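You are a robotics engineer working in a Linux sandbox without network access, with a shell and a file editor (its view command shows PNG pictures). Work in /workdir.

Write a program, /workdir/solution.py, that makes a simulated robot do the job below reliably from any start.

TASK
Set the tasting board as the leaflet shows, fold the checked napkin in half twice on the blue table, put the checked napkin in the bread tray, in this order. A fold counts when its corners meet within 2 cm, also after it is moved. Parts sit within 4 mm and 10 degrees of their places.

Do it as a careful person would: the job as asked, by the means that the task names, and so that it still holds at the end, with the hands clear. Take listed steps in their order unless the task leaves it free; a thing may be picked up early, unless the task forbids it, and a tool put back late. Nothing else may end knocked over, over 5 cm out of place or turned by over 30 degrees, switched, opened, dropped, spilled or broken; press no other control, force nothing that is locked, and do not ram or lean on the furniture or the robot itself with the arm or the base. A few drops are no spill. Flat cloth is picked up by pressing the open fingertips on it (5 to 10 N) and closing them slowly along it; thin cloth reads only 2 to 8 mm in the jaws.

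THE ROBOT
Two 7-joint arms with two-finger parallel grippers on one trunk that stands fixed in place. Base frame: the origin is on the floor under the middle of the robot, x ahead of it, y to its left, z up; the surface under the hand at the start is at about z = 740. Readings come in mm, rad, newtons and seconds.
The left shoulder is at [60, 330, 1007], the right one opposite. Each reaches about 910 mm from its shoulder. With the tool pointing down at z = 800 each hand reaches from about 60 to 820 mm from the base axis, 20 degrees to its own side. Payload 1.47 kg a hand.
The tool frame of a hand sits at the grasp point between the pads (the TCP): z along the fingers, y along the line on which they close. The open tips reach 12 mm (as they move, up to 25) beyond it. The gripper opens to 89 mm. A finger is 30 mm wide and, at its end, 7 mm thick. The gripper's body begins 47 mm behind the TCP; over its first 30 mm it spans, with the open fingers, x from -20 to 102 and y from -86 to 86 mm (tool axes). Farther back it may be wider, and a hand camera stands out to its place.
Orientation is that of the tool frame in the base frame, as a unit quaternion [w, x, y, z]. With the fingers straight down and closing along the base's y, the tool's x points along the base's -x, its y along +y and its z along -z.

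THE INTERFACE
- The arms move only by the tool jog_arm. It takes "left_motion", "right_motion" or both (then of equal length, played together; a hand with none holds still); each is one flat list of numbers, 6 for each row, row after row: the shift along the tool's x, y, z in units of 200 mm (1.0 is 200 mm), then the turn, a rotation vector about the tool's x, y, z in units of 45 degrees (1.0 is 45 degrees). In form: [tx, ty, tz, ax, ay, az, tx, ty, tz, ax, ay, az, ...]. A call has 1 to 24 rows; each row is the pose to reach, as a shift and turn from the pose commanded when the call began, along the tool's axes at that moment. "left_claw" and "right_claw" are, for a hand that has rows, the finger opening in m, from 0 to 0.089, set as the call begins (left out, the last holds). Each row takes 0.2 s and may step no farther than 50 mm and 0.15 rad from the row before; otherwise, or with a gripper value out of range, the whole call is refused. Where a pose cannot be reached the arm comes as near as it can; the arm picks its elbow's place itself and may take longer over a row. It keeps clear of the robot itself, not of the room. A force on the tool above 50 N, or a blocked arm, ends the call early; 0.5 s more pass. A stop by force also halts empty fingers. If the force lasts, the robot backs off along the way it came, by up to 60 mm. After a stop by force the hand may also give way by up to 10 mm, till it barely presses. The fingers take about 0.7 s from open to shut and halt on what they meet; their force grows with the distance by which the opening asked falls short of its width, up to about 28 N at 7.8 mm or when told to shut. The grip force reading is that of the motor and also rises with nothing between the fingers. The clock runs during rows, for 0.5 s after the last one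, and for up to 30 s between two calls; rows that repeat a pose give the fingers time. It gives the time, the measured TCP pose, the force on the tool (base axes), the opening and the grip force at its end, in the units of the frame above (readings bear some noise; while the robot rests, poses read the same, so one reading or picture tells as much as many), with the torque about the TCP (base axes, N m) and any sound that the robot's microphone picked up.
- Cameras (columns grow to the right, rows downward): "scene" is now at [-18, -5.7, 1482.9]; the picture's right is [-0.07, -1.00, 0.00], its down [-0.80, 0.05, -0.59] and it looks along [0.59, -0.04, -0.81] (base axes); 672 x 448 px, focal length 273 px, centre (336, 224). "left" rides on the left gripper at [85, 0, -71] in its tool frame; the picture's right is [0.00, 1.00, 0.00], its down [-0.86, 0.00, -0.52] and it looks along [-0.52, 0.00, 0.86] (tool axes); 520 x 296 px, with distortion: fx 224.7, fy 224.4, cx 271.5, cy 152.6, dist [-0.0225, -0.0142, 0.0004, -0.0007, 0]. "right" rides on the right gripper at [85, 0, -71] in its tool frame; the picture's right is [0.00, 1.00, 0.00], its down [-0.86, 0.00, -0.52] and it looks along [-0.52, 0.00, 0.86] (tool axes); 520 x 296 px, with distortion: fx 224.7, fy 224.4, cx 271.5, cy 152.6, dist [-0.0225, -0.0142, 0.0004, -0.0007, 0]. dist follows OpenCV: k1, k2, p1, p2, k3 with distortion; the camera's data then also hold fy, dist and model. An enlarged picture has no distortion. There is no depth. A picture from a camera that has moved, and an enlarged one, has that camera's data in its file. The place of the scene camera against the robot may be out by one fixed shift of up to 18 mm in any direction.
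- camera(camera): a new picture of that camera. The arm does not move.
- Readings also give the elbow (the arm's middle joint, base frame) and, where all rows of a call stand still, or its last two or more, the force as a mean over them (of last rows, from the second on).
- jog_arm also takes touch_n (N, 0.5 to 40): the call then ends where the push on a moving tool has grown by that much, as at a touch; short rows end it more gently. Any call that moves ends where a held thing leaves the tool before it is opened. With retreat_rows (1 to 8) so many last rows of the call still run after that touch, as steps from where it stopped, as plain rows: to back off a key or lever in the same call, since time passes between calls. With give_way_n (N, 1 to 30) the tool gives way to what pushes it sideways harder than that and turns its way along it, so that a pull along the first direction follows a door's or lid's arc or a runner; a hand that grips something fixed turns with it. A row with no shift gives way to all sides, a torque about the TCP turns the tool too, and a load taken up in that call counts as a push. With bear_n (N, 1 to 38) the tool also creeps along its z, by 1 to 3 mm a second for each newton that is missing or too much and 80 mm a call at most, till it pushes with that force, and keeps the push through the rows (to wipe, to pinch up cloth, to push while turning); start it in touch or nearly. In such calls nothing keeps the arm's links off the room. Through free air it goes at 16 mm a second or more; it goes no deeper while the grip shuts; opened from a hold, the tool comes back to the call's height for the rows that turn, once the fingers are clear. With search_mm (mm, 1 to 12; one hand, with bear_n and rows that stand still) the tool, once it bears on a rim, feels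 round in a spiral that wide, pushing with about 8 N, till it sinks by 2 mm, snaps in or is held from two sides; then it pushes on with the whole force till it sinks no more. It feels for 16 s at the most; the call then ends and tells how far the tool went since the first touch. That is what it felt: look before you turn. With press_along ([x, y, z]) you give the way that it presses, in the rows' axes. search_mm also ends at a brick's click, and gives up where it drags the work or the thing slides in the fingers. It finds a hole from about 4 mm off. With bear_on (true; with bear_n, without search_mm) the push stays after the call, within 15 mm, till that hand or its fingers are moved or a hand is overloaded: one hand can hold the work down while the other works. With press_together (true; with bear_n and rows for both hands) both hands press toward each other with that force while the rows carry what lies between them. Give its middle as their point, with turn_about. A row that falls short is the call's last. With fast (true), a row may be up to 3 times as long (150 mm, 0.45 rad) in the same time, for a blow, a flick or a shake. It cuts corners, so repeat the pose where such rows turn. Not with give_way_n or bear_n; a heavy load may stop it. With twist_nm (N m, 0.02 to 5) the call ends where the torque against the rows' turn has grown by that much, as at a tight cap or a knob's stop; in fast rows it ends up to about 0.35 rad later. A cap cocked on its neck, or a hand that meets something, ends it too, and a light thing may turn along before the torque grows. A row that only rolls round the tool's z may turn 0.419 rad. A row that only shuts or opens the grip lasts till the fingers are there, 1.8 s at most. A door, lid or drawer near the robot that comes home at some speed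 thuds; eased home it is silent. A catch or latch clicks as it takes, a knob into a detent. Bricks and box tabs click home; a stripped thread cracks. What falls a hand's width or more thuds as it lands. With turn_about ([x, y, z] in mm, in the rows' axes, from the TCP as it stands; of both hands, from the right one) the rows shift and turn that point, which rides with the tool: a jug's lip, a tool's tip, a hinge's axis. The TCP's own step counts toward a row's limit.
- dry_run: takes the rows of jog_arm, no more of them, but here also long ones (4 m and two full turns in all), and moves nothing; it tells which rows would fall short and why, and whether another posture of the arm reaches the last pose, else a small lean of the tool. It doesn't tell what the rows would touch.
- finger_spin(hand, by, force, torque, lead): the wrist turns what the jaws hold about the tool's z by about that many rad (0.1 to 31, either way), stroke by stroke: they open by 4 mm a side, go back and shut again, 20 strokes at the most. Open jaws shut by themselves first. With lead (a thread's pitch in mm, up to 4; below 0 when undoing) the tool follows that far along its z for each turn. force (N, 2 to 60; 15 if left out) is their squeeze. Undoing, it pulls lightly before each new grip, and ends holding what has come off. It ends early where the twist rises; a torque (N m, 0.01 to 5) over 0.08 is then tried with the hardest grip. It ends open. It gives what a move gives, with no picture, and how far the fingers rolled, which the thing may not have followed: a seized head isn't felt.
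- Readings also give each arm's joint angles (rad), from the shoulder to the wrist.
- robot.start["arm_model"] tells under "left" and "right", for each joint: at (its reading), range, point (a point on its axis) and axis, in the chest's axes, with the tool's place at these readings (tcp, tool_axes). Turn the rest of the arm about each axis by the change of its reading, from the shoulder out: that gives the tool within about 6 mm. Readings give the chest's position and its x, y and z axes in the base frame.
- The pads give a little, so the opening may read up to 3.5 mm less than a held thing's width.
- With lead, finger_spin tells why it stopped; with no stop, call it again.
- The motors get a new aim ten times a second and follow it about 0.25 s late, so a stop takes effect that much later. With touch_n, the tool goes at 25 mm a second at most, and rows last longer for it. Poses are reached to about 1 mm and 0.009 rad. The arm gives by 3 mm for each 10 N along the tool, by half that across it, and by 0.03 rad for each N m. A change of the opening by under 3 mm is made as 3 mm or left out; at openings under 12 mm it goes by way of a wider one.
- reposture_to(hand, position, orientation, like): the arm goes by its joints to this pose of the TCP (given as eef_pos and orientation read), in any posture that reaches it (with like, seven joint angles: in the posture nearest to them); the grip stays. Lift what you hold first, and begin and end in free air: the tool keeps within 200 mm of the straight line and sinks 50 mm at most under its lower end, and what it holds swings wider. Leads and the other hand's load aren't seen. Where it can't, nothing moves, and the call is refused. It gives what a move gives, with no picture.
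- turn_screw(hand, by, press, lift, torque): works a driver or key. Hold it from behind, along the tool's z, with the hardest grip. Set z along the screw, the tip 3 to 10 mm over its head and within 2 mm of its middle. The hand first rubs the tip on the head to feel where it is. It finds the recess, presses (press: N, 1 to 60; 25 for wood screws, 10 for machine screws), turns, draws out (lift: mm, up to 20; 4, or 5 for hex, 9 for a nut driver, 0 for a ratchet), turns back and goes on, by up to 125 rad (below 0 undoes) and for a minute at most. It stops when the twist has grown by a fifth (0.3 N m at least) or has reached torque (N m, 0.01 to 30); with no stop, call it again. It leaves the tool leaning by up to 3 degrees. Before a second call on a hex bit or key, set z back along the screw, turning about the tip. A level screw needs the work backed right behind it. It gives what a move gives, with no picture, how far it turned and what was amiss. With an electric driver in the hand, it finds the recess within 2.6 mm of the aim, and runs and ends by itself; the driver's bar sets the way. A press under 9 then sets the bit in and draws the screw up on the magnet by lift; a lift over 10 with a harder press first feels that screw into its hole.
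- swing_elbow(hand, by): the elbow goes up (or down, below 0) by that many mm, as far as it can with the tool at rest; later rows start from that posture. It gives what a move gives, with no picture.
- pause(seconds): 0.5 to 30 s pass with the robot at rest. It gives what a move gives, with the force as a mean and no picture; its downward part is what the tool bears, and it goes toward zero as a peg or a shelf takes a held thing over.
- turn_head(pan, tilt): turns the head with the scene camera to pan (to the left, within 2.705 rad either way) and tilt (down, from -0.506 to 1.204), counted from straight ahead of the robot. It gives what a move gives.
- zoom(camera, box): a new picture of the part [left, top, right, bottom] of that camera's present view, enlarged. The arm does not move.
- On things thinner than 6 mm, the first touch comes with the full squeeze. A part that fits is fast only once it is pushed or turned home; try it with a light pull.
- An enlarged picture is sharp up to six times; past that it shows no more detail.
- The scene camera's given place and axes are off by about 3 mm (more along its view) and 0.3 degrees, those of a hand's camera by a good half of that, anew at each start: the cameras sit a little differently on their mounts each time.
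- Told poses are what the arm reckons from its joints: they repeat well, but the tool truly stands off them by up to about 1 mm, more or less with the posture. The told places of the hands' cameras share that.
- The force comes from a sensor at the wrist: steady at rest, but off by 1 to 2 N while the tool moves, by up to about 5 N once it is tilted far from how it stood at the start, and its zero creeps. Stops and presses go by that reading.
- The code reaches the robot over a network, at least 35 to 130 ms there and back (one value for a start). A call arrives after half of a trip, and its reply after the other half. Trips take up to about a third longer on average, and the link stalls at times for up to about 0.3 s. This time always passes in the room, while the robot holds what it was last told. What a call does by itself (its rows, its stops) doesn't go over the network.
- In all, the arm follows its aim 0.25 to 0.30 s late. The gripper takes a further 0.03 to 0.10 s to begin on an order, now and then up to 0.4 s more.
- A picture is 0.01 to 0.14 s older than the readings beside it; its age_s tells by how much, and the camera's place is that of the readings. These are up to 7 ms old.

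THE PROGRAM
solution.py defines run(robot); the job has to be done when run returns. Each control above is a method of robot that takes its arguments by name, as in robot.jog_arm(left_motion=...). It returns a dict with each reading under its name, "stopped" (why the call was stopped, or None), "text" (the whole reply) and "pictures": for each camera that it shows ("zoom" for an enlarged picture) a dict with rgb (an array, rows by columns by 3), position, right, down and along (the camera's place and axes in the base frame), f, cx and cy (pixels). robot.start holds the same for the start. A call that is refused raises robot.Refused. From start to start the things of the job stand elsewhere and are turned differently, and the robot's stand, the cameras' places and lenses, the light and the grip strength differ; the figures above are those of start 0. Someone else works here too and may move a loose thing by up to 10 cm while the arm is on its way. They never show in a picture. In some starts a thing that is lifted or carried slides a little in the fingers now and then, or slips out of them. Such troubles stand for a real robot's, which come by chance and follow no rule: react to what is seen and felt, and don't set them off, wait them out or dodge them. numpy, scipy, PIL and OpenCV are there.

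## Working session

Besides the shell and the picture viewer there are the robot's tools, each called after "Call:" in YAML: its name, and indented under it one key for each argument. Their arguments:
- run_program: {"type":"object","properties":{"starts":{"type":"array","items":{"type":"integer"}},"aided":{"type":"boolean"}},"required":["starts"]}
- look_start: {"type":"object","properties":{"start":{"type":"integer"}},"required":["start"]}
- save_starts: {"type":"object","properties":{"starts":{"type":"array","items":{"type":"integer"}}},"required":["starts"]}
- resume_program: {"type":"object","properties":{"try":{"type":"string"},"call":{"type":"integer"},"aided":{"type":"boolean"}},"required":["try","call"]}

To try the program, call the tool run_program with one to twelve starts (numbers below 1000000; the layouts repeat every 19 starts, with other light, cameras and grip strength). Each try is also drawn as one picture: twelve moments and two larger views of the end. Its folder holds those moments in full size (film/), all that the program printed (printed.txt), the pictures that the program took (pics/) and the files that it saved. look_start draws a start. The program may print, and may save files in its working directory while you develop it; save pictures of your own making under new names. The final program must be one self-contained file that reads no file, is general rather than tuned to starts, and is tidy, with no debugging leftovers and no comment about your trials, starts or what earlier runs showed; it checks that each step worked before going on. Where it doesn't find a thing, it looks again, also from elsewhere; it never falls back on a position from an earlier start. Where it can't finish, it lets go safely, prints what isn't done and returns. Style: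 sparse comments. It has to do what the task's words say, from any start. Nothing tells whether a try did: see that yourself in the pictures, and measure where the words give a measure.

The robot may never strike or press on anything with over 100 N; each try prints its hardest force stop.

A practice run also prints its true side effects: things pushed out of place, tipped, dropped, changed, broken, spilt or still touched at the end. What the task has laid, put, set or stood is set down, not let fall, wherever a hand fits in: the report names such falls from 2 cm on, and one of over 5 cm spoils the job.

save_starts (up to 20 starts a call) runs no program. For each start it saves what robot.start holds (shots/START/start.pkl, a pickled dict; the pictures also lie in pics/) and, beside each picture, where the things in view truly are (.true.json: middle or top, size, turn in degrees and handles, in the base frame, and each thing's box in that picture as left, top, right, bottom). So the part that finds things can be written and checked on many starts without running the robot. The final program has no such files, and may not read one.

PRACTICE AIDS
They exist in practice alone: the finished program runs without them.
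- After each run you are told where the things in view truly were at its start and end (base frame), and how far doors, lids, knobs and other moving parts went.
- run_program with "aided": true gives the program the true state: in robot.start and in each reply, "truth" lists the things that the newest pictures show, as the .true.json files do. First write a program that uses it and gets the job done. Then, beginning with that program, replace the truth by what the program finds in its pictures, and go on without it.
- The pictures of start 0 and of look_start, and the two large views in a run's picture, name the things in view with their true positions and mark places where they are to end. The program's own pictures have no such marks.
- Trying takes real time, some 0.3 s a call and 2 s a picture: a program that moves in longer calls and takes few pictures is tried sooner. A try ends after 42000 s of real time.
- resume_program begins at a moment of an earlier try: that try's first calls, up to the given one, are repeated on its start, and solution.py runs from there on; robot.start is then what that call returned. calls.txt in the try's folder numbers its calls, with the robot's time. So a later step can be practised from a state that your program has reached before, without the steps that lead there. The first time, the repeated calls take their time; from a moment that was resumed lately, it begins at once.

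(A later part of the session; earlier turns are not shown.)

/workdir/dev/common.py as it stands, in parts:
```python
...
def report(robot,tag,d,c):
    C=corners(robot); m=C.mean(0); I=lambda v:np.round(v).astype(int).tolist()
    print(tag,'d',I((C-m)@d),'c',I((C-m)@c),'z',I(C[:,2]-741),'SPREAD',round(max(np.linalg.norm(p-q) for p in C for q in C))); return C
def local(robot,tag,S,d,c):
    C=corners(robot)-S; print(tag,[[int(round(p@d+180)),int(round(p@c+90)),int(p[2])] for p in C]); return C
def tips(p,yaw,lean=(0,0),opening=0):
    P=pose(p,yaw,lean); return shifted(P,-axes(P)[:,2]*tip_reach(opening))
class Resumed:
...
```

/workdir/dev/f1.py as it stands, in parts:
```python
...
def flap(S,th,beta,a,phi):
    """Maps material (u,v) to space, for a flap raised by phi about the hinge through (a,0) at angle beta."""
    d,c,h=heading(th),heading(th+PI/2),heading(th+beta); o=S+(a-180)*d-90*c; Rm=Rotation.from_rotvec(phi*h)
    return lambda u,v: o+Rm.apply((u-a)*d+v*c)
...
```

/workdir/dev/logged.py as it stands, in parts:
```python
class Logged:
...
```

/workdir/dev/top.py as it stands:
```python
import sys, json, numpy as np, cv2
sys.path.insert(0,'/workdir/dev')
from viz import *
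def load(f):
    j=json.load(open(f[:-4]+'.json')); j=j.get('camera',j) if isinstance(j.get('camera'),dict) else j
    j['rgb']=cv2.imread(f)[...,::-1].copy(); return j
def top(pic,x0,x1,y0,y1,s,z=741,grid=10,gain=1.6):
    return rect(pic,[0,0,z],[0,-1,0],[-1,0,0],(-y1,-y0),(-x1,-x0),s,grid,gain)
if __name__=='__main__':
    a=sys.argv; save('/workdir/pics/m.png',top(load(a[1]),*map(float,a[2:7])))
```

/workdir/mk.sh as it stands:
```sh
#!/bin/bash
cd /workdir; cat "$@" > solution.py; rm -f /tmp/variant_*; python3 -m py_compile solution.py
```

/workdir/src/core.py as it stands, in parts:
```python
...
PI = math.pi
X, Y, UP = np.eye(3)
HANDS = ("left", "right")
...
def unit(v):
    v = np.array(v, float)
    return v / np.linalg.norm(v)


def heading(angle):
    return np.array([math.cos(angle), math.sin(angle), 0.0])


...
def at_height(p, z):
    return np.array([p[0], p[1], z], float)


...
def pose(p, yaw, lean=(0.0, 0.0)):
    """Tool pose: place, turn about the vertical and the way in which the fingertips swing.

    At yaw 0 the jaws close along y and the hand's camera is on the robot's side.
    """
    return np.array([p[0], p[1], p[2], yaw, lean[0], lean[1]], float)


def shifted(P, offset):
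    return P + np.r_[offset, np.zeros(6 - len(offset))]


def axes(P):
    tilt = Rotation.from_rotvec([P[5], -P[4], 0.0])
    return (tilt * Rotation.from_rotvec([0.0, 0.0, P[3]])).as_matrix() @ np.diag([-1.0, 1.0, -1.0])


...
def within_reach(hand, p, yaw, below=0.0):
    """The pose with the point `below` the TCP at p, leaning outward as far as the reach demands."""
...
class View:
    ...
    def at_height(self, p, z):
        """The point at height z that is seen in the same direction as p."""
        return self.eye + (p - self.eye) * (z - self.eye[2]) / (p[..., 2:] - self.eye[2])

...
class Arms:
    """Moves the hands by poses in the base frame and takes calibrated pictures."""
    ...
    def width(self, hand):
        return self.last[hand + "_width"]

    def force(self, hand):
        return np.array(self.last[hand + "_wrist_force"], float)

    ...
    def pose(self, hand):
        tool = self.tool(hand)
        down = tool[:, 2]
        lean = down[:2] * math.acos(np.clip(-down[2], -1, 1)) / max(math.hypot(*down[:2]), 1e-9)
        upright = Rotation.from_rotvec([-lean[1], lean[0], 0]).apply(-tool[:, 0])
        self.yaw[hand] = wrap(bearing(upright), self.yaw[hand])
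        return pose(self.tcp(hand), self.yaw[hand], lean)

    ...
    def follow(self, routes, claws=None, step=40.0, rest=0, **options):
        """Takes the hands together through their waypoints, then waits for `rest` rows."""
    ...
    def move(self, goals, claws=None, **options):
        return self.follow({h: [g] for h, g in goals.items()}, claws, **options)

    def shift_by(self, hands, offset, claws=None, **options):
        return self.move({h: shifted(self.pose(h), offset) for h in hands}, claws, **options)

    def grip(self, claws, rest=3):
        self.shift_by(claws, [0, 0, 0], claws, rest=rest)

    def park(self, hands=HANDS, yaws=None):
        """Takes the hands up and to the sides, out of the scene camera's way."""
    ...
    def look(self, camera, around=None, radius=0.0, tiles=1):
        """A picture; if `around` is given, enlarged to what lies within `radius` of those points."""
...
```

```bash
cd /workdir && cat src/cloth.py
```

```text
# ---------------------------------------------------------------- seeing the napkin

CHECK = 15.0
CLOTH = TABLE + 1


def largest(mask):
    labels, count = ndimage.label(mask)
    return labels == 1 + np.argmax(np.bincount(labels.ravel())[1:]) if count else mask


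class Cloth:
    """The napkin's outline and checks as a picture shows them around a point."""

    def __init__(self, view, near, radius, step=1.0):
        self.view, self.origin, self.radius, self.step = view, np.array(near, float), radius, step
        steps = span(-radius, radius, step)
        points = grid(self.origin, X, steps, Y, steps)
        r, g, b = channels(cv2.GaussianBlur(view.sample(points), (0, 0), 0.8))
        red = ndimage.binary_opening((r > 2 * g) & (g < 1.4 * b) & (r > 25), np.ones((int(4 / step),) * 2))
        near_red = ndimage.distance_transform_edt(~red) * step < 25 if red.any() else red
        mask = near_red & (r > 0.88 * b) & ((g < 1.33 * b) | (r > 2 * g)) & ((r > 1.3 * g) | (r > 60))
        mask = ndimage.binary_opening(mask & view.sees(points), np.ones((int(3 / step),) * 2))
        self.mask = ndimage.binary_fill_holes(largest(ndimage.binary_closing(mask, np.ones((3, 3)))))
        self.points = points[self.mask]
        self.area = len(self.points) * step ** 2

    def frame(self):
        """Middle, forward and leftward axes and size of the rectangle round the outline."""
        angle = wrap(math.radians(cv2.minAreaRect(self.points[:, :2].astype(np.float32))[2]), 0, PI / 2)
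        ahead, left = heading(angle), heading(angle + PI / 2)
        uv = (self.points - self.origin) @ np.array([ahead, left]).T
        middle = (uv.min(0) + uv.max(0)) / 2
        return self.origin + middle[0] * ahead + middle[1] * left, ahead, left, np.ptp(uv, axis=0)

    def corner(self, outward):
        return self.points[np.argmax(self.points @ outward)] + 0.5 * self.step * unit(outward)

    def edge(self, p, outward, reach=25.0):
        """Where the outline crosses the line through p, within `reach` of it."""
        steps = span(-reach, reach, self.step / 2)
        index = (p + steps[:, None] * outward - self.origin)[:, :2] / self.step + self.radius / self.step
        inside = ndimage.map_coordinates(self.mask.astype(np.float32), index.T, order=1) > 0.5
        if not inside.any() or inside[-1]:
            raise Failed("the napkin's edge is not where it was")
        return p + steps[np.flatnonzero(inside)[-1]] * outward

    def check_line(self, p, along, band, sign=None):
        """The border between two checks nearest to p, and its sign: +1 where red follows white."""
        steps = span(-2.2 * CHECK, 2.2 * CHECK, 0.5)
        r, g, b = channels(self.view.sample(grid(p, along, steps, np.cross(UP, along), span(-band, band, 0.5))))
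        redness, window = np.log(r / g).mean(1), np.hanning(len(steps))
        wave = np.sum(window * (redness - np.average(redness, weights=window)) * np.exp(-1j * PI * steps / CHECK))
        rising = -np.angle(wave) * CHECK / PI - CHECK / 2
        offsets = {1: wrap(rising, 0, 2 * CHECK), -1: wrap(rising + CHECK, 0, 2 * CHECK)}
        sign = sign or min(offsets, key=lambda s: abs(offsets[s]))
        return p + offsets[sign] * along, sign


def find_cloth(arms, z=CLOTH):
    """The napkin as the scene camera sees it; the hands have to be out of the way."""
    rough = Cloth(arms.look("scene"), [520, 100, z], 600, 2.0)
    if rough.area < 8000:
        raise Failed("the napkin is not in sight")
    middle, _, _, size = rough.frame()
    radius = size.max() * 0.55 + 25
    return Cloth(arms.look("scene", middle, radius), middle, radius + 20)


# ---------------------------------------------------------------- handling the napkin

def fingertips_at(p, yaw, opening, lean=(0.0, 0.0)):
    """The pose that puts the lowest edge of the fingertips at p."""
    P = pose(p, yaw, lean)
    tool = axes(P)
    corner = -13 * np.sign(tool[2, 0]) if abs(tool[2, 0]) > 0.03 else 0.0
    return shifted(P, -tool @ [corner, 0, tip_reach(opening)])


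def touch_down(arms, goals):
    """Lowers the hands, one after the other, till the fingertips touch."""
    arms.move({h: shifted(P, 11 * UP) for h, P in goals.items()})
    for h, P in goals.items():
        if not arms.move({h: shifted(P, -10 * UP)}, touch_n=2.5):
            raise Failed("no surface under the fingertips")


def pinch(arms, goals, opening, force, stride, drift=np.zeros(3)):
    """Presses the open fingertips on the cloth and closes them along it.

    With `drift` the hand moves along, so that the finger on that side stays put.
    Returns the poses at the pinch.
    """
    def pressing(gap):
        now = {}
        for h, P in goals.items():
            down = axes(P)[:, 2]
            now[h] = shifted(P, drift * (opening - max(gap, 6)) / 2 + down * (arms.tcp(h)[2] - P[2]) / down[2])
        return now

    touch_down(arms, goals)
    arms.move(pressing(opening), rest=3, bear_n=force)
    for gap in [*np.linspace(opening, 14, math.ceil((opening - 14) / stride) + 1)[1:], 0]:
        arms.play({h: [P] for h, P in pressing(gap).items()}, {h: gap for h in goals}, bear_n=force)
    arms.grip({h: 0 for h in goals}, rest=0)
    base = pressing(0)
    arms.move({h: shifted(P, 12 * UP) for h, P in base.items()})
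    return base


def holds_cloth(arms, hands):
    return all(1.0 < arms.width(h) < 13 for h in hands)


def let_go(arms, hands):
    arms.grip({h: 24 for h in hands}, rest=2)
    arms.shift_by(hands, 100 * UP)


def lay_down(arms, base, way, hang, end, drag, tilt=0.0):
    """Lifts the pinched line till the halves hang together, and lays them down along `way`.

    The hands finish at the offset `end` from the pinch.
    """
    def route(points):
        return {h: [shifted(P, np.r_[end + (s - hang - drag) * way + z * UP, 0, -lean * tilt * way[:2]])
                    for s, z, lean in points] for h, P in base.items()}

    arms.follow({h: [shifted(P, (hang + 27) * UP)] for h, P in base.items()}, step=20)
    if not holds_cloth(arms, base):
        return False
    arms.follow(route([(-25, hang + 25, 0), (0, hang - 2, 0), (0.3 * hang, 0.72 * hang, 0.3),
                       (0.6 * hang, 0.42 * hang, 0.7), (0.85 * hang, 0.2 * hang, 1),
                       (hang + 0.3 * drag, 14, 1), (hang + drag, 10, 1)]), step=20)
    return holds_cloth(arms, base)


def first_fold(arms):
    """Lifts the napkin by its middle line and lays it down with the far half underneath.

    Returns the sign of the check line that crosses the strip in its middle.
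    """
    rough = find_cloth(arms)
    middle, ahead, left, size = rough.frame()
    outward = {"left": left, "right": -left}
    yaw = 1.5 * PI + bearing(ahead)
    arms.move({h: pose(at_height(middle + o * (size[1] / 2 - 25), 890), yaw) for h, o in outward.items()},
              {h: 89 for h in HANDS}, rest=2)
    seen, corners, sides = [], [], {}
    for h, o in outward.items():
        arms.calibrate_hand(h)
        sides[h] = Cloth(arms.look(h), middle + o * size[1] / 2, 250)
        for d in (o + ahead, o - ahead):
            seen.append(rough.corner(d))
            corners.append(sides[h].corner(d))
    far_left, near_left, far_right, near_right = corners
    arms.calibrate_scene(rough.view, seen, corners)
    across = rough.check_line((seen[1] + seen[3]) / 2 + 25 * ahead, left, 10)[1]
    spots, sign = {}, None
    for h, p in (("left", (far_left + near_left) / 2), ("right", (far_right + near_right) / 2)):
        spots[h], sign = sides[h].check_line(sides[h].edge(p, outward[h]) - 20.5 * outward[h], ahead, 10, sign)
    line = unit(spots["left"] - spots["right"])
    ahead = np.cross(line, UP)
    goals = {h: fingertips_at(p, 1.5 * PI + bearing(ahead), 40) for h, p in spots.items()}
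    arms.move({h: shifted(P, 45 * UP) for h, P in goals.items()}, {h: 40 for h in HANDS})
    base = pinch(arms, goals, 40, 7, 40)
    centre = (spots["left"] + spots["right"]) / 2
    free_edge = np.clip(370 - centre[0], -130, -15)
    held = holds_cloth(arms, HANDS) and lay_down(arms, base, ahead, 170, (free_edge + 154) * ahead, 50)
    let_go(arms, HANDS)
    if not held:
        raise Failed("the napkin slipped out")
    return across


def second_fold(arms, sign, tray):
    """Lifts the strip by the lower layer's edge and by the crease, and lays it down towards the tray."""
    arms.park(yaws={"left": PI, "right": 1.6 * PI})
    strip = find_cloth(arms)
    middle, ahead, left, size = strip.frame()
    near_left, near_right = strip.corner(left - ahead), strip.corner(-left - ahead)
    left = unit(near_left - near_right)
    ahead = np.cross(left, UP)
    tab = strip.edge((near_left + near_right) / 2, -ahead)
    ridge = strip.check_line(strip.edge(tab + size[0] * ahead, ahead, 35) - 26 * ahead, left, 10, sign)[0]
    goals = {"left": fingertips_at(ridge, PI + bearing(ahead), 66),
             "right": fingertips_at(tab + 4 * ahead, 2 * PI + bearing(ahead), 66, -0.1 * ahead[:2])}
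    arms.move({h: shifted(P, 120 * UP) for h, P in goals.items()}, {h: 66 for h in HANDS})
    arms.move({h: shifted(P, 50 * UP) for h, P in goals.items()}, rest=2)
    close = Cloth(arms.look("right", tab + 10 * ahead, 60), tab, 70, 0.5)
    tab = close.check_line(close.edge(tab, -ahead, 12) + 3 * ahead, left, 1.5, sign)[0]
    ends = [close.edge(tab + s * 36 * left, -ahead, 15) for s in (1, -1)]
    inward = np.cross(unit(ends[0] - ends[1]), UP)
    tab += ((ends[0] + ends[1]) / 2 - tab) @ inward * inward + 3.5 * inward
    close = Cloth(arms.look("left", ridge + 10 * ahead, 60), ridge, 70, 0.5)
    ridge = close.check_line(close.edge(ridge + 26 * ahead, ahead, 15) - 26 * ahead, left, 10, sign)[0]
    goals = {"left": fingertips_at(ridge, PI + bearing(ahead), 66),
             "right": fingertips_at(tab, 2 * PI + bearing(inward), 66, -0.1 * inward[:2])}
    base = pinch(arms, goals, 66, 8, 12)
    way = np.cross(UP, unit(ridge - tab))
    end = np.clip(150 - middle[1], 0, 125)
    held = holds_cloth(arms, HANDS) and lay_down(arms, base, way, 152, end * way, 45, TILT)
    let_go(arms, HANDS)
    if not held:
        raise Failed("the napkin slipped out")


def carry(arms, tray):
    """Takes the folded napkin by its spine and draws it low over the rim into the tray."""
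    arms.park(yaws={"left": PI, "right": 1.5 * PI})
    packet = find_cloth(arms, CLOTH + 3)
    middle, ahead, left, size = packet.frame()
    spine = packet.edge(middle + left * size[1] / 2, left)
    arms.move({"left": shifted(fingertips_at(spine, PI + bearing(ahead), 30), 120 * UP)}, {"left": 30})
    arms.shift_by(["left"], -60 * UP, rest=2)
    close = Cloth(arms.look("left", spine, 60), spine, 70, 0.5)
    ends = [close.edge(spine + s * 14 * ahead, left, 15) for s in (1, -1)]
    spine = (ends[0] + ends[1]) / 2
    goal = fingertips_at(spine - 7 * left - 2 * UP, PI + bearing(ahead), 30)
    base = pinch(arms, {"left": goal}, 30, 7, 12, -left)["left"]
    if not holds_cloth(arms, ["left"]):
        let_go(arms, ["left"])
        raise Failed("the napkin slipped out")
    centre, way = tray
    trail = 150.0
    start, finish = base[:3] - trail * left, centre + (80 - trail) * way
    pull = apart(start, finish)
    route = [shifted(base, 28 * UP + 6 * left)]
    for t in np.linspace(0, 1, 17)[1:]:
        ends = np.array([start, pull * left, finish, pull * way])
        p = np.array([2 * t**3 - 3 * t**2 + 1, t**3 - 2 * t**2 + t, 3 * t**2 - 2 * t**3, t**3 - t**2]) @ ends
        d = np.array([6 * t**2 - 6 * t, 3 * t**2 - 4 * t + 1, 6 * t - 6 * t**2, 3 * t**2 - 2 * t]) @ ends
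        p = p + trail * heading(bearing(d))
        route.append(pose(at_height(p, base[2] + np.interp(t, [0.8, 1], [45, 14])), PI / 2 + bearing(d)))
    arms.follow({"left": route}, step=20)
    let_go(arms, ["left"])


TILT = 0.0
```

```bash
cd /workdir && cat dev/common.py dev/f1.py dev/e11.py dev/logged.py dev/m_cloth.py
```

```text
def variant(n):
    import os
    k=0
    while True:
        try: os.close(os.open(f'/tmp/variant_{k}',os.O_CREAT|os.O_EXCL)); return k%n
        except FileExistsError: k+=1
def truth(robot,name):
    for t in robot.camera(camera='scene')['truth']:
        if t['name']==name: return t
def corners(robot): return np.array(truth(robot,'checked napkin')['own_corners'],float)
def report(robot,tag,d,c):
    C=corners(robot); m=C.mean(0); I=lambda v:np.round(v).astype(int).tolist()
    print(tag,'d',I((C-m)@d),'c',I((C-m)@c),'z',I(C[:,2]-741),'SPREAD',round(max(np.linalg.norm(p-q) for p in C for q in C))); return C
def local(robot,tag,S,d,c):
    C=corners(robot)-S; print(tag,[[int(round(p@d+180)),int(round(p@c+90)),int(p[2])] for p in C]); return C
def tips(p,yaw,lean=(0,0),opening=0):
    P=pose(p,yaw,lean); return shifted(P,-axes(P)[:,2]*tip_reach(opening))
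class Resumed:
    def __init__(s, robot):
        s.r = robot; pics = {c: robot.camera(camera=c)['pictures'][c] for c in ('scene', 'left', 'right')}
        s.start = dict(robot.pause(seconds=0.5), pictures=pics)
    def __getattr__(s, k): return getattr(s.r, k)


def fold1(arms,S,th):
    d,c=heading(th),heading(th+PI/2)
    rough = find_cloth(arms)
    middle, ahead, left, size = rough.frame()
    outward = {"left": left, "right": -left}; yaws={'left':PI/2,'right':1.5*PI}
    arms.move({h: pose(at_height(middle + o * (size[1] / 2 - 10), 890), yaws[h]+bearing(ahead)) for h, o in outward.items()},
              {h: 89 for h in HANDS}, rest=2)
    seen, cs, sides = [], [], {}
    for h, o in outward.items():
        arms.calibrate_hand(h)
        sides[h] = Cloth(arms.look(h), middle + o * size[1] / 2, 250)
        for e in (o + ahead, o - ahead):
            seen.append(rough.corner(e)); cs.append(sides[h].corner(e))
    far_left, near_left, far_right, near_right = cs
    arms.calibrate_scene(rough.view, seen, cs)
    spots, sign = {}, None
    for h, p in (("left", (far_left + near_left) / 2), ("right", (far_right + near_right) / 2)):
        spots[h], sign = sides[h].check_line(sides[h].edge(p, outward[h]) - 20.5 * outward[h], ahead, 10, sign)
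    line = spots["left"] - spots["right"]; half=np.linalg.norm(line)/2
    a0=bearing(line)-PI/2
    goals = {h: fingertips_at(p, yaws[h] + a0, 40) for h, p in spots.items()}
    arms.move({h: shifted(P, 45 * UP) for h, P in goals.items()}, {h: 40 for h in HANDS})
    base = pinch(arms, goals, 40, 7, 40)
    centre = at_height((spots["left"] + spots["right"]) / 2,0); a1=th+PI/2; hang,drag=170,30
    def both(m,a,z): return {h: pose(at_height(m+s*half*heading(a+PI/2),base[h][2]+z),yaws[h]+a) for h,s in zip(HANDS,(1,-1))}
    end=S+68*c; first=end-(hang+drag+25)*c
    steps=[both(centre,a0,hang+27)]+[both(centre+t*(first-centre),a0+t*(a1-a0),hang+27) for t in np.linspace(0,1,6)[1:]]
    steps+=[both(end+(s-hang-drag)*c,a1,z) for s,z in [(0,hang-2),(0.3*hang,0.72*hang),(0.6*hang,0.42*hang),(0.85*hang,0.2*hang),(hang+0.3*drag,14),(hang+drag,10)]]
    arms.follow({h:[s[h] for s in steps] for h in HANDS},step=20)
    print('w',arms.width('left'),arms.width('right'),'half',round(half))
    let_go(arms,['right'])
def flap(S,th,beta,a,phi):
    """Maps material (u,v) to space, for a flap raised by phi about the hinge through (a,0) at angle beta."""
    d,c,h=heading(th),heading(th+PI/2),heading(th+beta); o=S+(a-180)*d-90*c; Rm=Rotation.from_rotvec(phi*h)
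    return lambda u,v: o+Rm.apply((u-a)*d+v*c)
def hand_over(arms,S,th,beta,a,G,lam,look=True):
    h=heading(th+beta)
    arms.follow({'left':[tips(flap(S,th,beta,a,t*PI/2)(20,158)+(1-t)*10*UP,th+PI+t*beta,-t*0.6*h[:2]) for t in (0.25,0.5,0.75,1)]},step=15,rest=2)
    P=tips(flap(S,th,beta,a,PI/2)(*G),th+beta+PI,lam*h[:2]); P[2]+=max(0,741+4+15*math.sin(lam)-(P[2]+24*axes(P)[2,2])); print('G',P[:3].round())
    back=shifted(P,-55*axes(P)[:,2])
    arms.follow({'right':[pose(at_height(back,900)+[40,-160,0],P[3]),shifted(back,[0,-40,50]),back]},{'right':56},rest=1)
    if look: arms.look('right')
    arms.move({'right':P},step=15,rest=1)
    if look: arms.look('right'); arms.look('scene',P[:3],90)
    arms.grip({'right':0}); print('w2',arms.width('right'))
    if look: arms.look('right'); arms.look('scene',P[:3],90)
    return P
S,TH=np.array([505.,-40,741]),-PI/4
def run(robot):
    robot=Logged(robot); arms=Arms(robot); d,c=heading(TH),heading(TH+PI/2)
    arms.park(yaws={'left':PI/2,'right':1.5*PI})
    fold1(arms,S,TH); local(robot,'strip',S,d,c); print('calls',robot.n)
    beta,a,G,lam=PI/4,10,(18,42),1.0
    hand_over(arms,S,TH,beta,a,G,lam); local(robot,'grip',S,d,c); print('calls',robot.n)
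    at=lambda u,v,z:S+(u-180)*d+(v-90)*c+z*UP
    for l1,l2 in ((0,.25),(0,.45),(0,.65),(.25,.25),(.25,.45)):
        L=tips(at(340,158,10),math.radians(290),-l1*c[:2]); Rr=tips(at(342,G[1],10),TH+1.5*PI,l2*c[:2])
        mL=tips(at(180,158,110),TH+1.5*PI,-.5*c[:2]); mR=tips(at(180,G[1],110),TH+1.5*PI,l2*c[:2])
        print(l1,l2,robot.dry_run(left_motion=arms.rows('left',[mL,L]),right_motion=arms.rows('right',[mR,Rr]))['text'][:330])


class Logged:
    def __init__(s, robot):
        s.r = robot; s.f = open('log.txt', 'w'); s.n = 0; s.start = robot.start; s.Refused = robot.Refused
    def __getattr__(s, k):
        fn = getattr(s.r, k)
        def call(**a):
            import sys
            fr = sys._getframe(1); names = []
            while fr and len(names) < 4 and fr.f_code.co_name != 'run':
                if fr.f_code.co_name not in ('play', 'follow', 'move', 'shift_by', '<lambda>', 'attempt', '<listcomp>', '<dictcomp>'): names.append(fr.f_code.co_name)
                fr = fr.f_back
            r = fn(**a); s.n += 1
            t = f"{s.n} {k[:6]} {'<'.join(names)}"
            for h in ('left', 'right'):
                if h + '_motion' in a and h + '_eef_pos' in r:
                    t += f" | {h[0]} {np.round(r[h+'_eef_pos'],1).tolist()} F{np.round(r[h+'_wrist_force'],1).tolist()} w{r[h+'_width']}"
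            if r.get('stopped'): t += ' STOP ' + r['stopped'][:70]
            s.f.write(t + '\n'); s.f.flush()
            return r
        return call


def variant(n):
    import os
    k=0
    while True:
        try: os.close(os.open(f'/tmp/variant_{k}',os.O_CREAT|os.O_EXCL)); return k%n
        except FileExistsError: k+=1
def truth(robot,name):
    for t in robot.camera(camera='scene')['truth']:
        if t['name']==name: return t
def report(robot,tag):
    C=np.array(truth(robot,'checked napkin')['own_corners']); m=C.mean(0)
    print(tag,'x',(C-m)[:,0].round().astype(int),'y',(C-m)[:,1].round().astype(int),'z',(C[:,2]-741).astype(int),'SPREAD',round(max(np.linalg.norm(p-q) for p in C for q in C))); return C
_pinch=pinch
def pinch(arms,goals,*a,**k):
    r=_pinch(arms,goals,*a,**k); print('pinch',[arms.width(h) for h,g in goals.items()],end=' ')
    if a[0]==66:
        arms.look('right'); arms.look('left'); arms.move({h:shifted(P,55*UP) for h,P in r.items()},rest=1); arms.look('right'); arms.look('left')
    return r
def run(robot):
    robot=Logged(robot); arms=Arms(robot)
    try:
        arms.park(yaws={'left':1.5*PI,'right':1.5*PI})
        t=truth(robot,'bread tray'); tray=(np.array(t['top'],float),heading(wrap(math.radians(t['yaw']),PI/2,PI/2)))
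        sign=first_fold(arms)
        C=np.array(truth(robot,'checked napkin')['own_corners']); print('top-lower',(C[0]-C[3])[:2],(C[1]-C[2])[:2])
        second_fold(arms,sign,tray); report(robot,'fold2')
        carry(arms,tray); arms.park(['left']); C=report(robot,'tray'); d=C.mean(0)-tray[0]; print('corner in tray',round(d@tray[1]),round(d@np.cross(tray[1],UP)))
        arms.look('scene',tray[0],150)
    except (Failed,robot.Refused) as e: print('FAILED',e)
```

```bash
cd /workdir && ls; ls -d tries/* 2>/dev/null | tail -3; d=$(find . -maxdepth 2 -name '067_start2'); echo $d; cat $d/calls.txt | cut -c1-150; cat $d/log.txt; ls $d/pics | head -50
```

```text
__pycache__
dev
mk.sh
pics
runs
shots
solution.py
src
start0
./runs/067_start2
1 5.4 s jog_arm
2 8.8 s jog_arm
3 8.9 s camera
4 9.1 s zoom
5 13.2 s jog_arm
6 13.3 s zoom
7 13.4 s camera
8 13.6 s zoom
9 13.7 s camera
10 15.0 s jog_arm
11 16.0 s jog_arm
12 17.4 s jog_arm
13 18.9 s jog_arm
14 20.4 s jog_arm
15 21.7 s jog_arm
16 23.1 s jog_arm
17 23.9 s jog_arm
18 24.7 s jog_arm
19 30.1 s jog_arm
20 35.3 s jog_arm
21 37.0 s jog_arm
22 38.3 s jog_arm
23 38.4 s camera
24 41.9 s jog_arm
25 47.3 s jog_arm
26 49.1 s jog_arm
27 49.2 s camera
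28 51.6 s jog_arm
29 51.7 s camera
30 51.8 s zoom
31 53.6 s jog_arm
32 53.7 s camera
33 53.8 s zoom
34 53.9 s camera
35 54.0 s dry_run
36 54.1 s dry_run
37 54.2 s dry_run
38 54.3 s dry_run
39 54.4 s dry_run
1 jog_ar park | l [309.3, 360.8, 993.8] F[0.2, 0.0, 0.0] w88.9 | r [308.6, -567.3, 1009.2] F[0.5, -0.2, 0.1] w88.9
2 jog_ar park | l [259.2, 599.9, 960.6] F[0.2, 0.1, -0.2] w88.9 | r [260.2, -600.3, 960.2] F[0.2, 0.1, 0.1] w88.9
3 camera look<find_cloth<fold1
4 zoom look<find_cloth<fold1
5 jog_ar fold1 | l [566.6, 132.8, 890.0] F[0.0, -0.2, 0.1] w88.9 | r [554.9, -224.0, 887.7] F[-0.1, -0.2, 0.0] w88.9
6 zoom look<calibrate_hand<fold1
7 camera look<fold1
8 zoom look<calibrate_hand<fold1
9 camera look<fold1
10 jog_ar fold1 | l [555.1, 115.9, 810.7] F[0.2, -0.1, 0.3] w40.0 | r [550.5, -209.2, 810.0] F[0.1, 0.0, 0.3] w39.6
11 jog_ar touch_down<pinch<fold1 | l [554.0, 115.7, 775.3] F[0.2, 0.0, 0.2] w40.0 | r [550.9, -209.2, 777.1] F[0.2, -0.2, -0.1] w39.6
12 jog_ar touch_down<pinch<fold1 | l [553.9, 115.2, 765.7] F[0.2, 0.3, 1.3] w40.0 STOP stopped in row 1 (left hand): the force on the tool changed by as much
13 jog_ar touch_down<pinch<fold1 | r [550.3, -208.7, 765.4] F[0.0, -0.4, 1.2] w39.6 STOP stopped in row 1 (right hand): the force on the tool changed by as muc
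14 jog_ar pinch<fold1 | l [555.2, 115.1, 765.3] F[-1.7, 0.3, 8.1] w40.3 | r [551.1, -209.3, 765.0] F[-1.2, -0.5, 7.5] w40.0
15 jog_ar pinch<fold1 | l [554.9, 115.1, 766.6] F[-1.5, 0.4, 8.1] w12.2 | r [551.6, -208.9, 766.2] F[-0.4, 0.1, 8.2] w13.3
16 jog_ar pinch<fold1 | l [554.7, 115.6, 766.2] F[0.2, -0.6, 6.0] w2.2 | r [550.3, -209.5, 765.8] F[0.2, 0.7, 6.3] w2.2
17 jog_ar grip<pinch<fold1 | l [554.7, 115.6, 766.2] F[0.3, -0.6, 5.9] w2.2 | r [550.3, -209.5, 765.8] F[0.4, 0.6, 6.3] w2.2
18 jog_ar pinch<fold1 | l [552.8, 116.9, 773.0] F[0.2, -0.8, -0.3] w2.2 | r [549.1, -209.2, 774.1] F[-0.2, 0.9, -0.2] w2.2
19 jog_ar fold1 | l [356.3, 19.5, 963.0] F[0.7, -0.1, -0.1] w2.2 | r [525.3, -257.8, 963.2] F[-0.1, 0.4, -0.1] w2.2
20 jog_ar fold1 | l [438.3, 121.9, 775.8] F[0.0, -0.3, 0.6] w2.2 | r [667.7, -106.0, 775.6] F[0.0, 0.3, 0.1] w2.2
21 jog_ar grip<let_go<fold1 | r [667.7, -106.0, 774.5] F[0.1, -0.2, -0.1] w24.1
22 jog_ar let_go<fold1 | r [667.5, -105.9, 875.6] F[0.3, -0.3, 0.3] w24.1
23 camera truth<corners<local
24 jog_ar hand_over | l [453.3, 17.1, 866.1] F[0.0, 0.1, -0.1] w2.2
25 jog_ar hand_over | r [304.5, -69.7, 873.0] F[0.1, 1.1, 0.5] w56.2
26 jog_ar hand_over | r [289.5, 17.3, 808.3] F[0.3, 2.5, 0.6] w56.2
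27 camera look<hand_over
28 jog_ar hand_over | r [336.0, 16.2, 779.0] F[0.6, 2.1, 1.0] w56.2
29 camera look<hand_over
30 zoom look<hand_over
31 jog_ar grip<hand_over | r [335.5, 16.5, 778.9] F[0.4, 2.1, 0.6] w1.4
32 camera look<hand_over
33 zoom look<hand_over
34 camera truth<corners<local
35 dry_ru 
36 dry_ru 
37 dry_ru 
38 dry_ru 
39 dry_ru 
000_left.json
000_left.png
000_right.json
000_right.png
000_scene.json
000_scene.png
004_scene.json
004_scene.png
005_zoom.json
005_zoom.png
007_zoom.json
007_zoom.png
008_left.json
008_left.png
009_zoom.json
009_zoom.png
010_right.json
010_right.png
028_scene.json
028_scene.png
033_right.json
033_right.png
035_right.json
035_right.png
036_zoom.json
036_zoom.png
039_right.json
039_right.png
040_zoom.json
040_zoom.png
041_scene.json
041_scene.png
```

```bash
cd /workdir && cat dev/mont.py dev/lay.py dev/ik.py dev/tops.py; python3 dev/lay.py
```

```text
import sys, glob
from PIL import Image, ImageDraw
out=sys.argv[1]; cols=int(sys.argv[2]); sc=float(sys.argv[3]); fs=sys.argv[4:]
ims=[Image.open(f).convert('RGB') for f in fs]
ims=[i.resize((int(i.width*sc),int(i.height*sc)),Image.LANCZOS) for i in ims]
w=max(i.width for i in ims);h=max(i.height for i in ims)
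rows=(len(ims)+cols-1)//cols
M=Image.new('RGB',(w*cols,h*rows))
for k,i in enumerate(ims):
    ImageDraw.Draw(i).text((3,3),fs[k].split('/')[-1][:-4],fill=(255,255,0))
    M.paste(i,(w*(k%cols),h*(k//cols)))
M.save(out)
import json, numpy as np, glob, math
def things(n):
    out=[]
    for cam in ('scene','left','right'):
        for t in json.load(open(f'/workdir/shots/{n}/pics/000_{cam}.true.json'))['things']:
            k=t.get('centre',t.get('top'))
            if not any(o['name']==t['name'] and o.get('centre',o.get('top'))==k for o in out): out.append(t)
    return out
def get(T,name): return [t for t in T if t['name']==name]
def boxdist(p,c,size,yaw):
    a=math.radians(yaw); d=np.array(p[:2])-np.array(c[:2]); u=abs(d@[math.cos(a),math.sin(a)])-size[0]/2; v=abs(d@[-math.sin(a),math.cos(a)])-size[1]/2
    return math.hypot(max(u,0),max(v,0)) if max(u,v)>0 else max(u,v)
if __name__=='__main__':
  for n in range(19):
    T=things(n); C=np.array(get(T,'checked napkin')[0]['own_corners']); c=C.mean(0)
    g=lambda sx,sy: C[np.argmax((C-c)@[sx,sy,0])]
    FL,FR,NL,NR=g(1,1),g(1,-1),g(-1,1),g(-1,-1)
    B=get(T,'beer tasting board')[0]; tr=get(T,'bread tray')[0]; lf=get(T,'leaflet'); tb=get(T,'blue table')[0]
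    a=math.radians(B['yaw']); u=np.array([math.cos(a),math.sin(a)]); v=np.array([-u[1],u[0]])
    W=[np.array(B['centre'][:2])+u*k+v*16 for k in (-108,108)]
    R=(FR+NR)/2; L=(FL+NL)/2
    cards=[t for t in T if 'card' in t['name']]
    print(n,'c',c[:2].round(),'R',R[:2].round(),'board %.0f'%boxdist(R,B['centre'],B['size'],B['yaw']),'well',[ (w-R[:2]).round().tolist() for w in W if np.linalg.norm(w-R[:2])<200],'card',min(((np.array(t['centre'][:2])-R[:2]).round().tolist() for t in cards),key=np.linalg.norm),'L',L[:2].round(),'tray %.0f'%boxdist(L,tr['top'],[255,255],tr['yaw']),tr['top'][:2],round((tr['yaw']+45)%90-45),'edge',tb['top'][0]-350)
import pickle,numpy as np,math
from scipy.spatial.transform import Rotation as Rot
from scipy.optimize import least_squares
S=pickle.load(open('/workdir/shots/0/start.pkl','rb')); M=S['arm_model']; chest=np.array([0,0,1007.])
def fk(hand,q):
    m=M[hand]; J=[dict(point=p,axis=np.array(a)/np.linalg.norm(a),at=t) for p,a,t in zip(m['point'],m['axis'],m['at'])]; R=np.eye(3); t=np.zeros(3); P=[]
    for j,a in zip(J,q):
        p=np.array(j['point'],float); P.append(R@p+t+chest); r=Rot.from_rotvec(np.array(j['axis'])*(a-j['at'])).as_matrix()
        t=R@(p-r@p)+t; R=R@r
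    return R@np.array(m['tcp'])+t+chest, R@np.array(m['tool_axes']).T, np.array(P)
def ik(hand,p,T,q0,fix=None):
    def f(q):
        a,R,_=fk(hand,q); e=np.r_[(a-p)/100,Rot.from_matrix(R.T@T).as_rotvec()]
        return np.r_[e,q[fix[0]]-fix[1]] if fix else e
    r=least_squares(f,q0); return r.x,r.cost
import sys,glob; sys.path.insert(0,'/workdir/dev')
from top import *
x0,x1,y0,y1,s=map(float,sys.argv[1:6]); ims=[]
for a in sys.argv[6:]:
    d,_,k=a.partition(':'); f=sorted(glob.glob(f'/workdir/runs/{d}/pics/*zoom.png'))[int(k or -1)]
    im=top(load(f),x0,x1,y0,y1,s); cv2.putText(im,a,(3,14),0,0.5,(255,255,0),1); ims.append(im)
save('/workdir/pics/m.png',np.hstack(ims))
0 c [512.   8.] R [ 518. -173.] board 120 well [[123.0, -132.0]] card [-148.0, -102.0] L [505. 190.] tray 61 [602.0, 366.0] -8 edge 295.0
1 c [392. 110.] R [387. -71.] board 140 well [] card [-117.0, -105.0] L [396. 292.] tray 54 [434.0, 472.0] -2 edge 195.0
2 c [552. -41.] R [ 549. -222.] board 112 well [[112.0, -137.0]] card [-179.0, -104.0] L [556. 140.] tray 52 [636.0, 301.0] -26 edge 295.0
3 c [510.   0.] R [ 511. -182.] board 31 well [[44.0, -72.0]] card [-191.0, -94.0] L [510. 182.] tray 88 [434.0, 385.0] 13 edge 245.0
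4 c [470.  48.] R [ 470. -134.] board 125 well [[175.0, -94.0]] card [-150.0, -92.0] L [471. 230.] tray 66 [501.0, 438.0] 15 edge 245.0
5 c [520.  -2.] R [ 520. -184.] board 128 well [] card [-150.0, -92.0] L [521. 180.] tray 48 [602.0, 342.0] -12 edge 295.0
6 c [434. -48.] R [ 431. -229.] board 266 well [] card [-111.0, -97.0] L [436. 134.] tray 73 [493.0, 343.0] 7 edge 245.0
7 c [550. 104.] R [560. -77.] board 70 well [[136.0, -64.0]] card [-190.0, -98.0] L [540. 286.] tray 20 [496.0, 450.0] -15 edge 295.0
8 c [492.  43.] R [ 486. -138.] board 82 well [[150.0, -62.0]] card [-166.0, -88.0] L [499. 224.] tray 46 [574.0, 402.0] 3 edge 245.0
9 c [437.  85.] R [410. -94.] board 163 well [] card [-140.0, -82.0] L [464. 264.] tray 56 [476.0, 452.0] 8 edge 195.0
10 c [542. 105.] R [540. -76.] board 121 well [] card [-170.0, -98.0] L [546. 287.] tray 32 [477.0, 481.0] -20 edge 295.0
11 c [491. -54.] R [ 489. -236.] board 98 well [[161.0, -76.0]] card [-169.0, -90.0] L [494. 128.] tray 64 [525.0, 330.0] 12 edge 245.0
12 c [444.  97.] R [443. -84.] board 149 well [] card [-123.0, -92.0] L [446. 278.] tray 23 [488.0, 428.0] -2 edge 245.0
13 c [580.  54.] R [ 579. -128.] board 119 well [[125.0, -121.0]] card [-159.0, -47.0] L [582. 235.] tray 74 [612.0, 435.0] -13 edge 345.0
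14 c [502. 149.] R [513. -32.] board 84 well [[141.0, -80.0]] card [-143.0, -93.0] L [492. 330.] tray 69 [541.0, 522.0] -7 edge 295.0
15 c [532.  77.] R [ 521. -102.] board 100 well [[167.0, -37.0]] card [-151.0, -73.0] L [544. 256.] tray 38 [574.0, 426.0] 6 edge 295.0
16 c [512.  55.] R [ 502. -126.] board 68 well [[98.0, -101.0]] card [-132.0, -99.0] L [522. 236.] tray 89 [602.0, 439.0] -17 edge 295.0
17 c [558.  65.] R [ 558. -116.] board 149 well [[158.0, -114.0]] card [-138.0, -109.0] L [559. 246.] tray 30 [591.0, 406.0] 3 edge 345.0
18 c [556.  52.] R [ 557. -129.] board 39 well [[76.0, -73.0]] card [-187.0, -97.0] L [556. 232.] tray 93 [642.0, 448.0] -3 edge 295.0
```

```bash
cd /workdir && d=runs/067_start2/pics; python3 dev/mont.py pics/m.png 2 1.2 $d/033_right.png $d/035_right.png $d/039_right.png $d/040_zoom.png
```

```text
(no output)
```

View /workdir/pics/m.png

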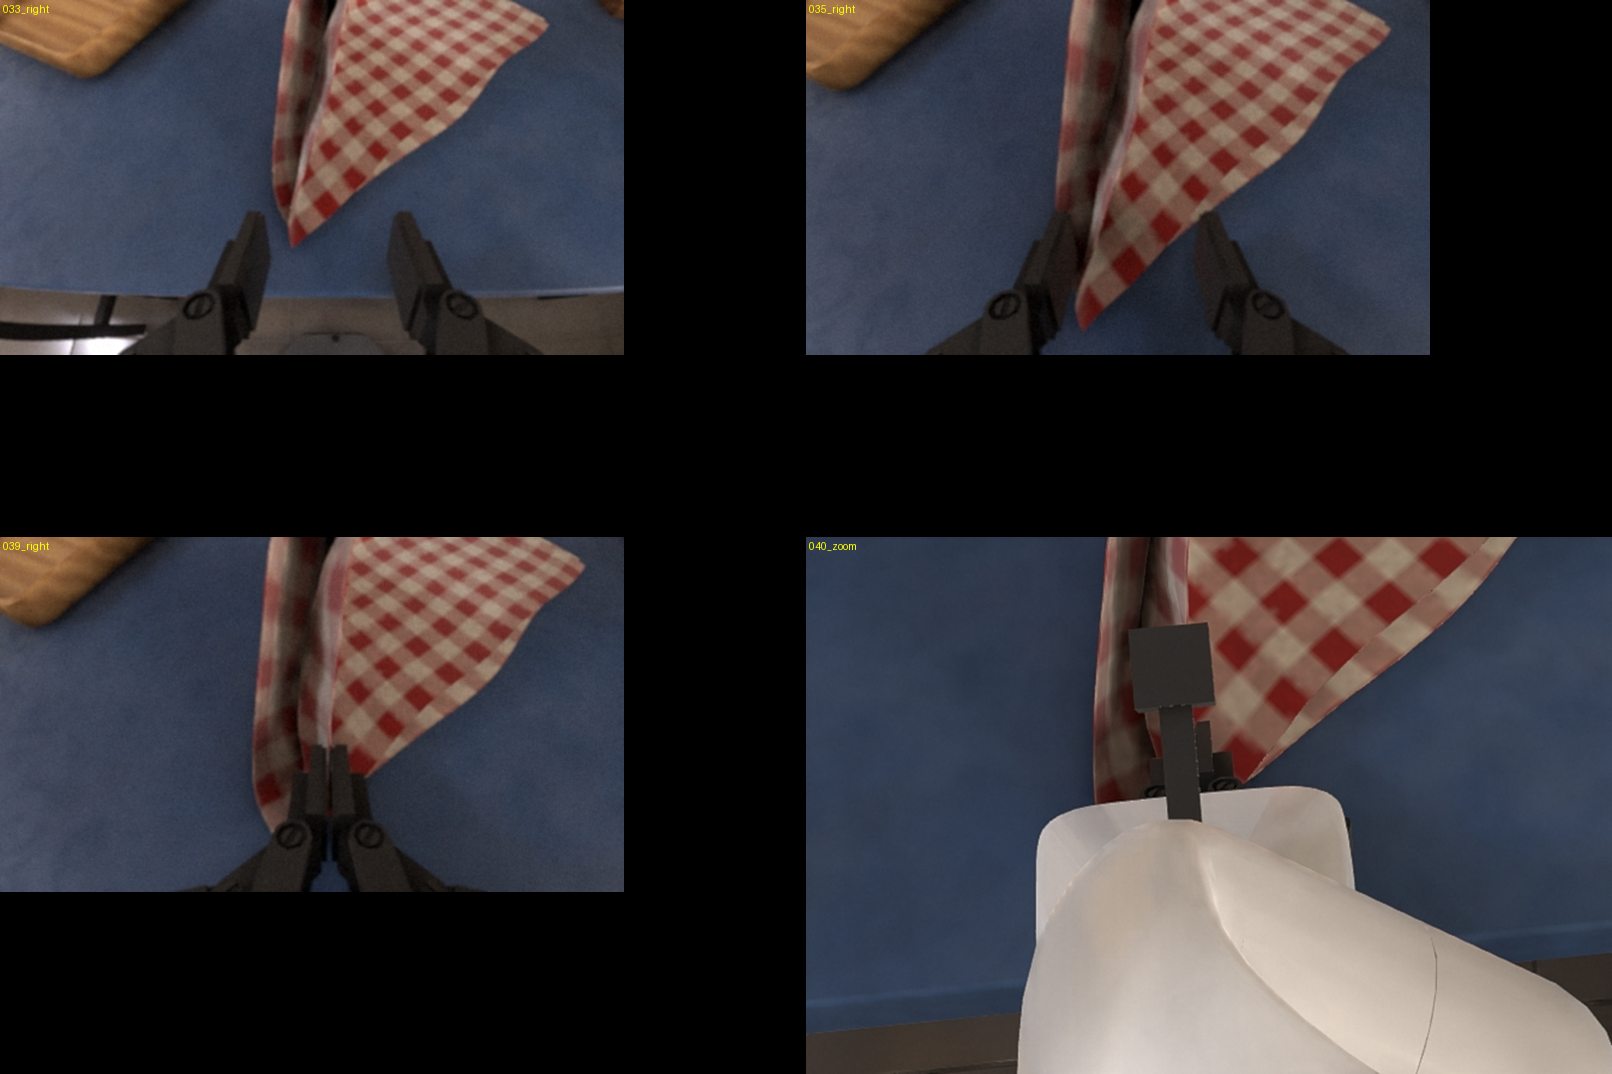

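```bash
cd /workdir && cat > dev/f2.py <<'EOF'


def hand_over(arms,S,th,beta,a,G,lam,side=12,opening=85,look=True,phi=PI/2):
    h=heading(th+beta); n=heading(th+beta+PI/2)
    arms.follow({'left':[tips(flap(S,th,beta,a,t*phi)(20,158)+(1-t)*10*UP,th+PI+t*beta,-t*0.6*h[:2]) for t in (0.25,0.5,0.75,1)]},step=15,rest=2)
    P=tips(flap(S,th,beta,a,PI/2)(*G)+side*n,th+beta+PI,lam*h[:2]); P[2]+=max(0,741+3+15*math.sin(lam)-(P[2]+25*axes(P)[2,2])); print('G',P[:3].round())
    back=shifted(P,-55*axes(P)[:,2])
    arms.follow({'right':[pose(at_height(back,900)+[40,-160,0],P[3]),shifted(back,[0,-40,50]),back]},{'right':opening},rest=1)
    if look: arms.look('right')
    arms.move({'right':P},step=15,rest=1)
    if look: arms.look('right')
    for w in (60,40,20,0): arms.grip({'right':w},rest=0)
    arms.grip({'right':0}); print('w2',arms.width('right'))
    if look: arms.look('right')
    return P
def reach_tips(hand,p,yaw,lean):
    P=tips(p,yaw,lean)
    Q=within_reach(hand,p,yaw,24.6)
    if np.linalg.norm(Q[4:])>0.001:
        o=unit(Q[4:]); extra=max(0,np.linalg.norm(Q[4:])-np.array(lean)@o)
        P=tips(p,yaw,np.array(lean)+extra*o)
    return P
def flip(arms,S,th,uL,vL,uR,vR,look=True):
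    d,c=heading(th),heading(th+PI/2); at=lambda u,v,z:S+(u-180)*d+(v-90)*c+z*UP; R=math.radians
    L=[(130,150,120,90,.5),(200,vL-3,125,115,.3),(280,vL-2,95,140,.15),(uL-15,vL,45,152,0),(uL,vL,14,155,0)]
    Rr=[(110,vR,100,.55),(200,vR,125,.5),(280,vR,95,.45),(uR-15,vR,45,.45),(uR,vR,18,.45)]
    for i,((u,v,z,y,l),(u2,v2,z2,l2)) in enumerate(zip(L,Rr)):
        arms.move({'left':reach_tips('left',at(u,v,z),th+PI+R(y),-l*c[:2]),'right':reach_tips('right',at(u2,v2,z2),th+1.5*PI,l2*c[:2])},step=20)
        print(i,arms.width('left'),arms.width('right'),arms.force('left'),arms.force('right'))
        if look and i in (1,3,4): arms.look('scene',at(260,90,30),170); arms.look('right')
EOF
cat > dev/e12.py <<'EOF'
S,TH=np.array([505.,-40,741]),-PI/4
def run(robot):
    robot=Logged(Resumed(robot)); arms=Arms(robot); d,c=heading(TH),heading(TH+PI/2)
    arms.yaw={'left':TH+PI,'right':TH+2*PI}
    local(robot,'strip',S,d,c)
    hand_over(arms,S,TH,PI/4,10,(18,45),1.0); local(robot,'grip',S,d,c); print('calls',robot.n)
    flip(arms,S,TH,336,156,336,45); local(robot,'flipped',S,d,c)
    arms.grip({'left':24,'right':24}); local(robot,'open',S,d,c)
    arms.shift_by(HANDS,80*UP); arms.park(yaws={'left':1.5*PI,'right':PI}); local(robot,'free',S,d,c); report(robot,'fold2',d,c)
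    arms.look('scene',S+90*d,150)
EOF
./mk.sh src/core.py src/cloth.py dev/logged.py dev/common.py dev/f1.py dev/f2.py dev/e12.py
```

```text
(no output)
```

Call:
resume_program:
  try: "067_start2"
  call: 23
  aided: true

```text
start 2: the program crashed; ended at 74 s after 34 calls; force stops 0; side effects: none; picture: runs/068_start2/film.png
truly, at the start (base frame, mm): beer tasting board middle [658.0, -468.0, 751.0], turned -83.0 degrees; tasting glass middle [503.0, -350.0, 784.0], turned -160.0 degrees; wheat beer card middle [370.0, -458.0, 770.0], turned -90.0 degrees; tasting glass middle [437.0, -478.0, 784.0], turned 7.0 degrees; pale beer card middle [370.0, -326.0, 770.0], turned -90.0 degrees; tasting glass middle [297.0, -544.0, 784.0], turned 68.0 degrees; amber beer card middle [370.0, -524.0, 770.0], turned -90.0 degrees; tasting glass middle [490.0, -584.0, 784.0], turned -143.0 degrees; hoppy beer card middle [370.0, -392.0, 770.0], turned -90.0 degrees; checked napkin middle [557.0, -44.0, 740.0], its own corners [[376.0, 147.0, 741.0], [369.0, -215.0, 741.0], [729.0, -229.0, 741.0], [735.0, 134.0, 742.0]], 100% lying open; blue table top [645.0, -80.0, 740.0], turned -90.0 degrees; bread tray top [636.0, 301.0, 745.0], turned -116.0 degrees
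truly, at the end (base frame, mm): beer tasting board middle [658.0, -468.0, 751.0], turned -83.0 degrees; tasting glass middle [503.0, -350.0, 784.0], turned -160.0 degrees; tasting glass middle [437.0, -478.0, 784.0], turned 7.0 degrees; tasting glass middle [490.0, -584.0, 784.0], turned -143.0 degrees; checked napkin middle [580.0, -104.0, 744.0], its own corners [[574.0, -234.0, 741.0], [548.0, -223.0, 742.0], [558.0, -225.0, 741.0], [559.0, -212.0, 754.0]], 27% lying open; blue table top [645.0, -80.0, 740.0], turned -90.0 degrees; leaflet middle [850.0, -415.0, 873.0], turned -89.0 degrees; bread tray middle [636.0, 301.0, 755.0], turned -116.0 degrees
strip [[-11, -5, 1], [353, -3, 0], [360, 4, 0], [-4, 2, 0]]
G [338.  29. 780.]
w2 2.2
grip [[-4, -1, 4], [349, -4, 0], [357, 4, 0], [5, 13, 1]]
calls 14
0 2.2 2.2 [-0.6 -0.2  0.5] [-0.7  0.8 -0.2]
1 2.2 2.2 [-0.5 -0.4  0.7] [-0.2  1.6 -0.5]
2 2.2 2.2 [-0.9 -0.7  0.4] [ 0.6  1.4 -0.5]
3 2.2 2.2 [-3.2 -1.9  1.3] [ 2.7  2.3 -0.7]
4 2.5 2.2 [-3.8 -2.7  1.4] [ 3.6  3.  -1.4]
flipped [[343, -3, 26], [339, -10, 1], [348, -3, 0], [336, 6, 14]]
open [[348, 4, 31], [340, -9, 0], [348, -3, 0], [338, 7, 15]]
Traceback (most recent call last):
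  File "solution.py", line 725, in run
    arms.shift_by(HANDS,80*UP); arms.park(yaws={'left':1.5*PI,'right':PI}); local(robot,'free',S,d,c); report(robot,'fold2',d,c)
                                ~~~~~~~~~^^^^^^^^^^^^^^^^^^^^^^^^^^^^^^^^^
  File "solution.py", line 303, in park
    self.follow(routes)
    ~~~~~~~~~~~^^^^^^^^
  File "solution.py", line 285, in follow
    return self.play({h: p + p[-1:] * rest for h, p in paths.items()}, claws, **options)
           ~~~~~~~~~^^^^^^^^^^^^^^^^^^^^^^^^^^^^^^^^^^^^^^^^^^^^^^^^^^^^^^^^^^^^^^^^^^^^
  File "solution.py", line 267, in play
    raise Failed(f"the {h} arm does not reach {goal[:3].round()}")
<run_path>.Failed: the left arm does not reach [279. 567. 957.]
```

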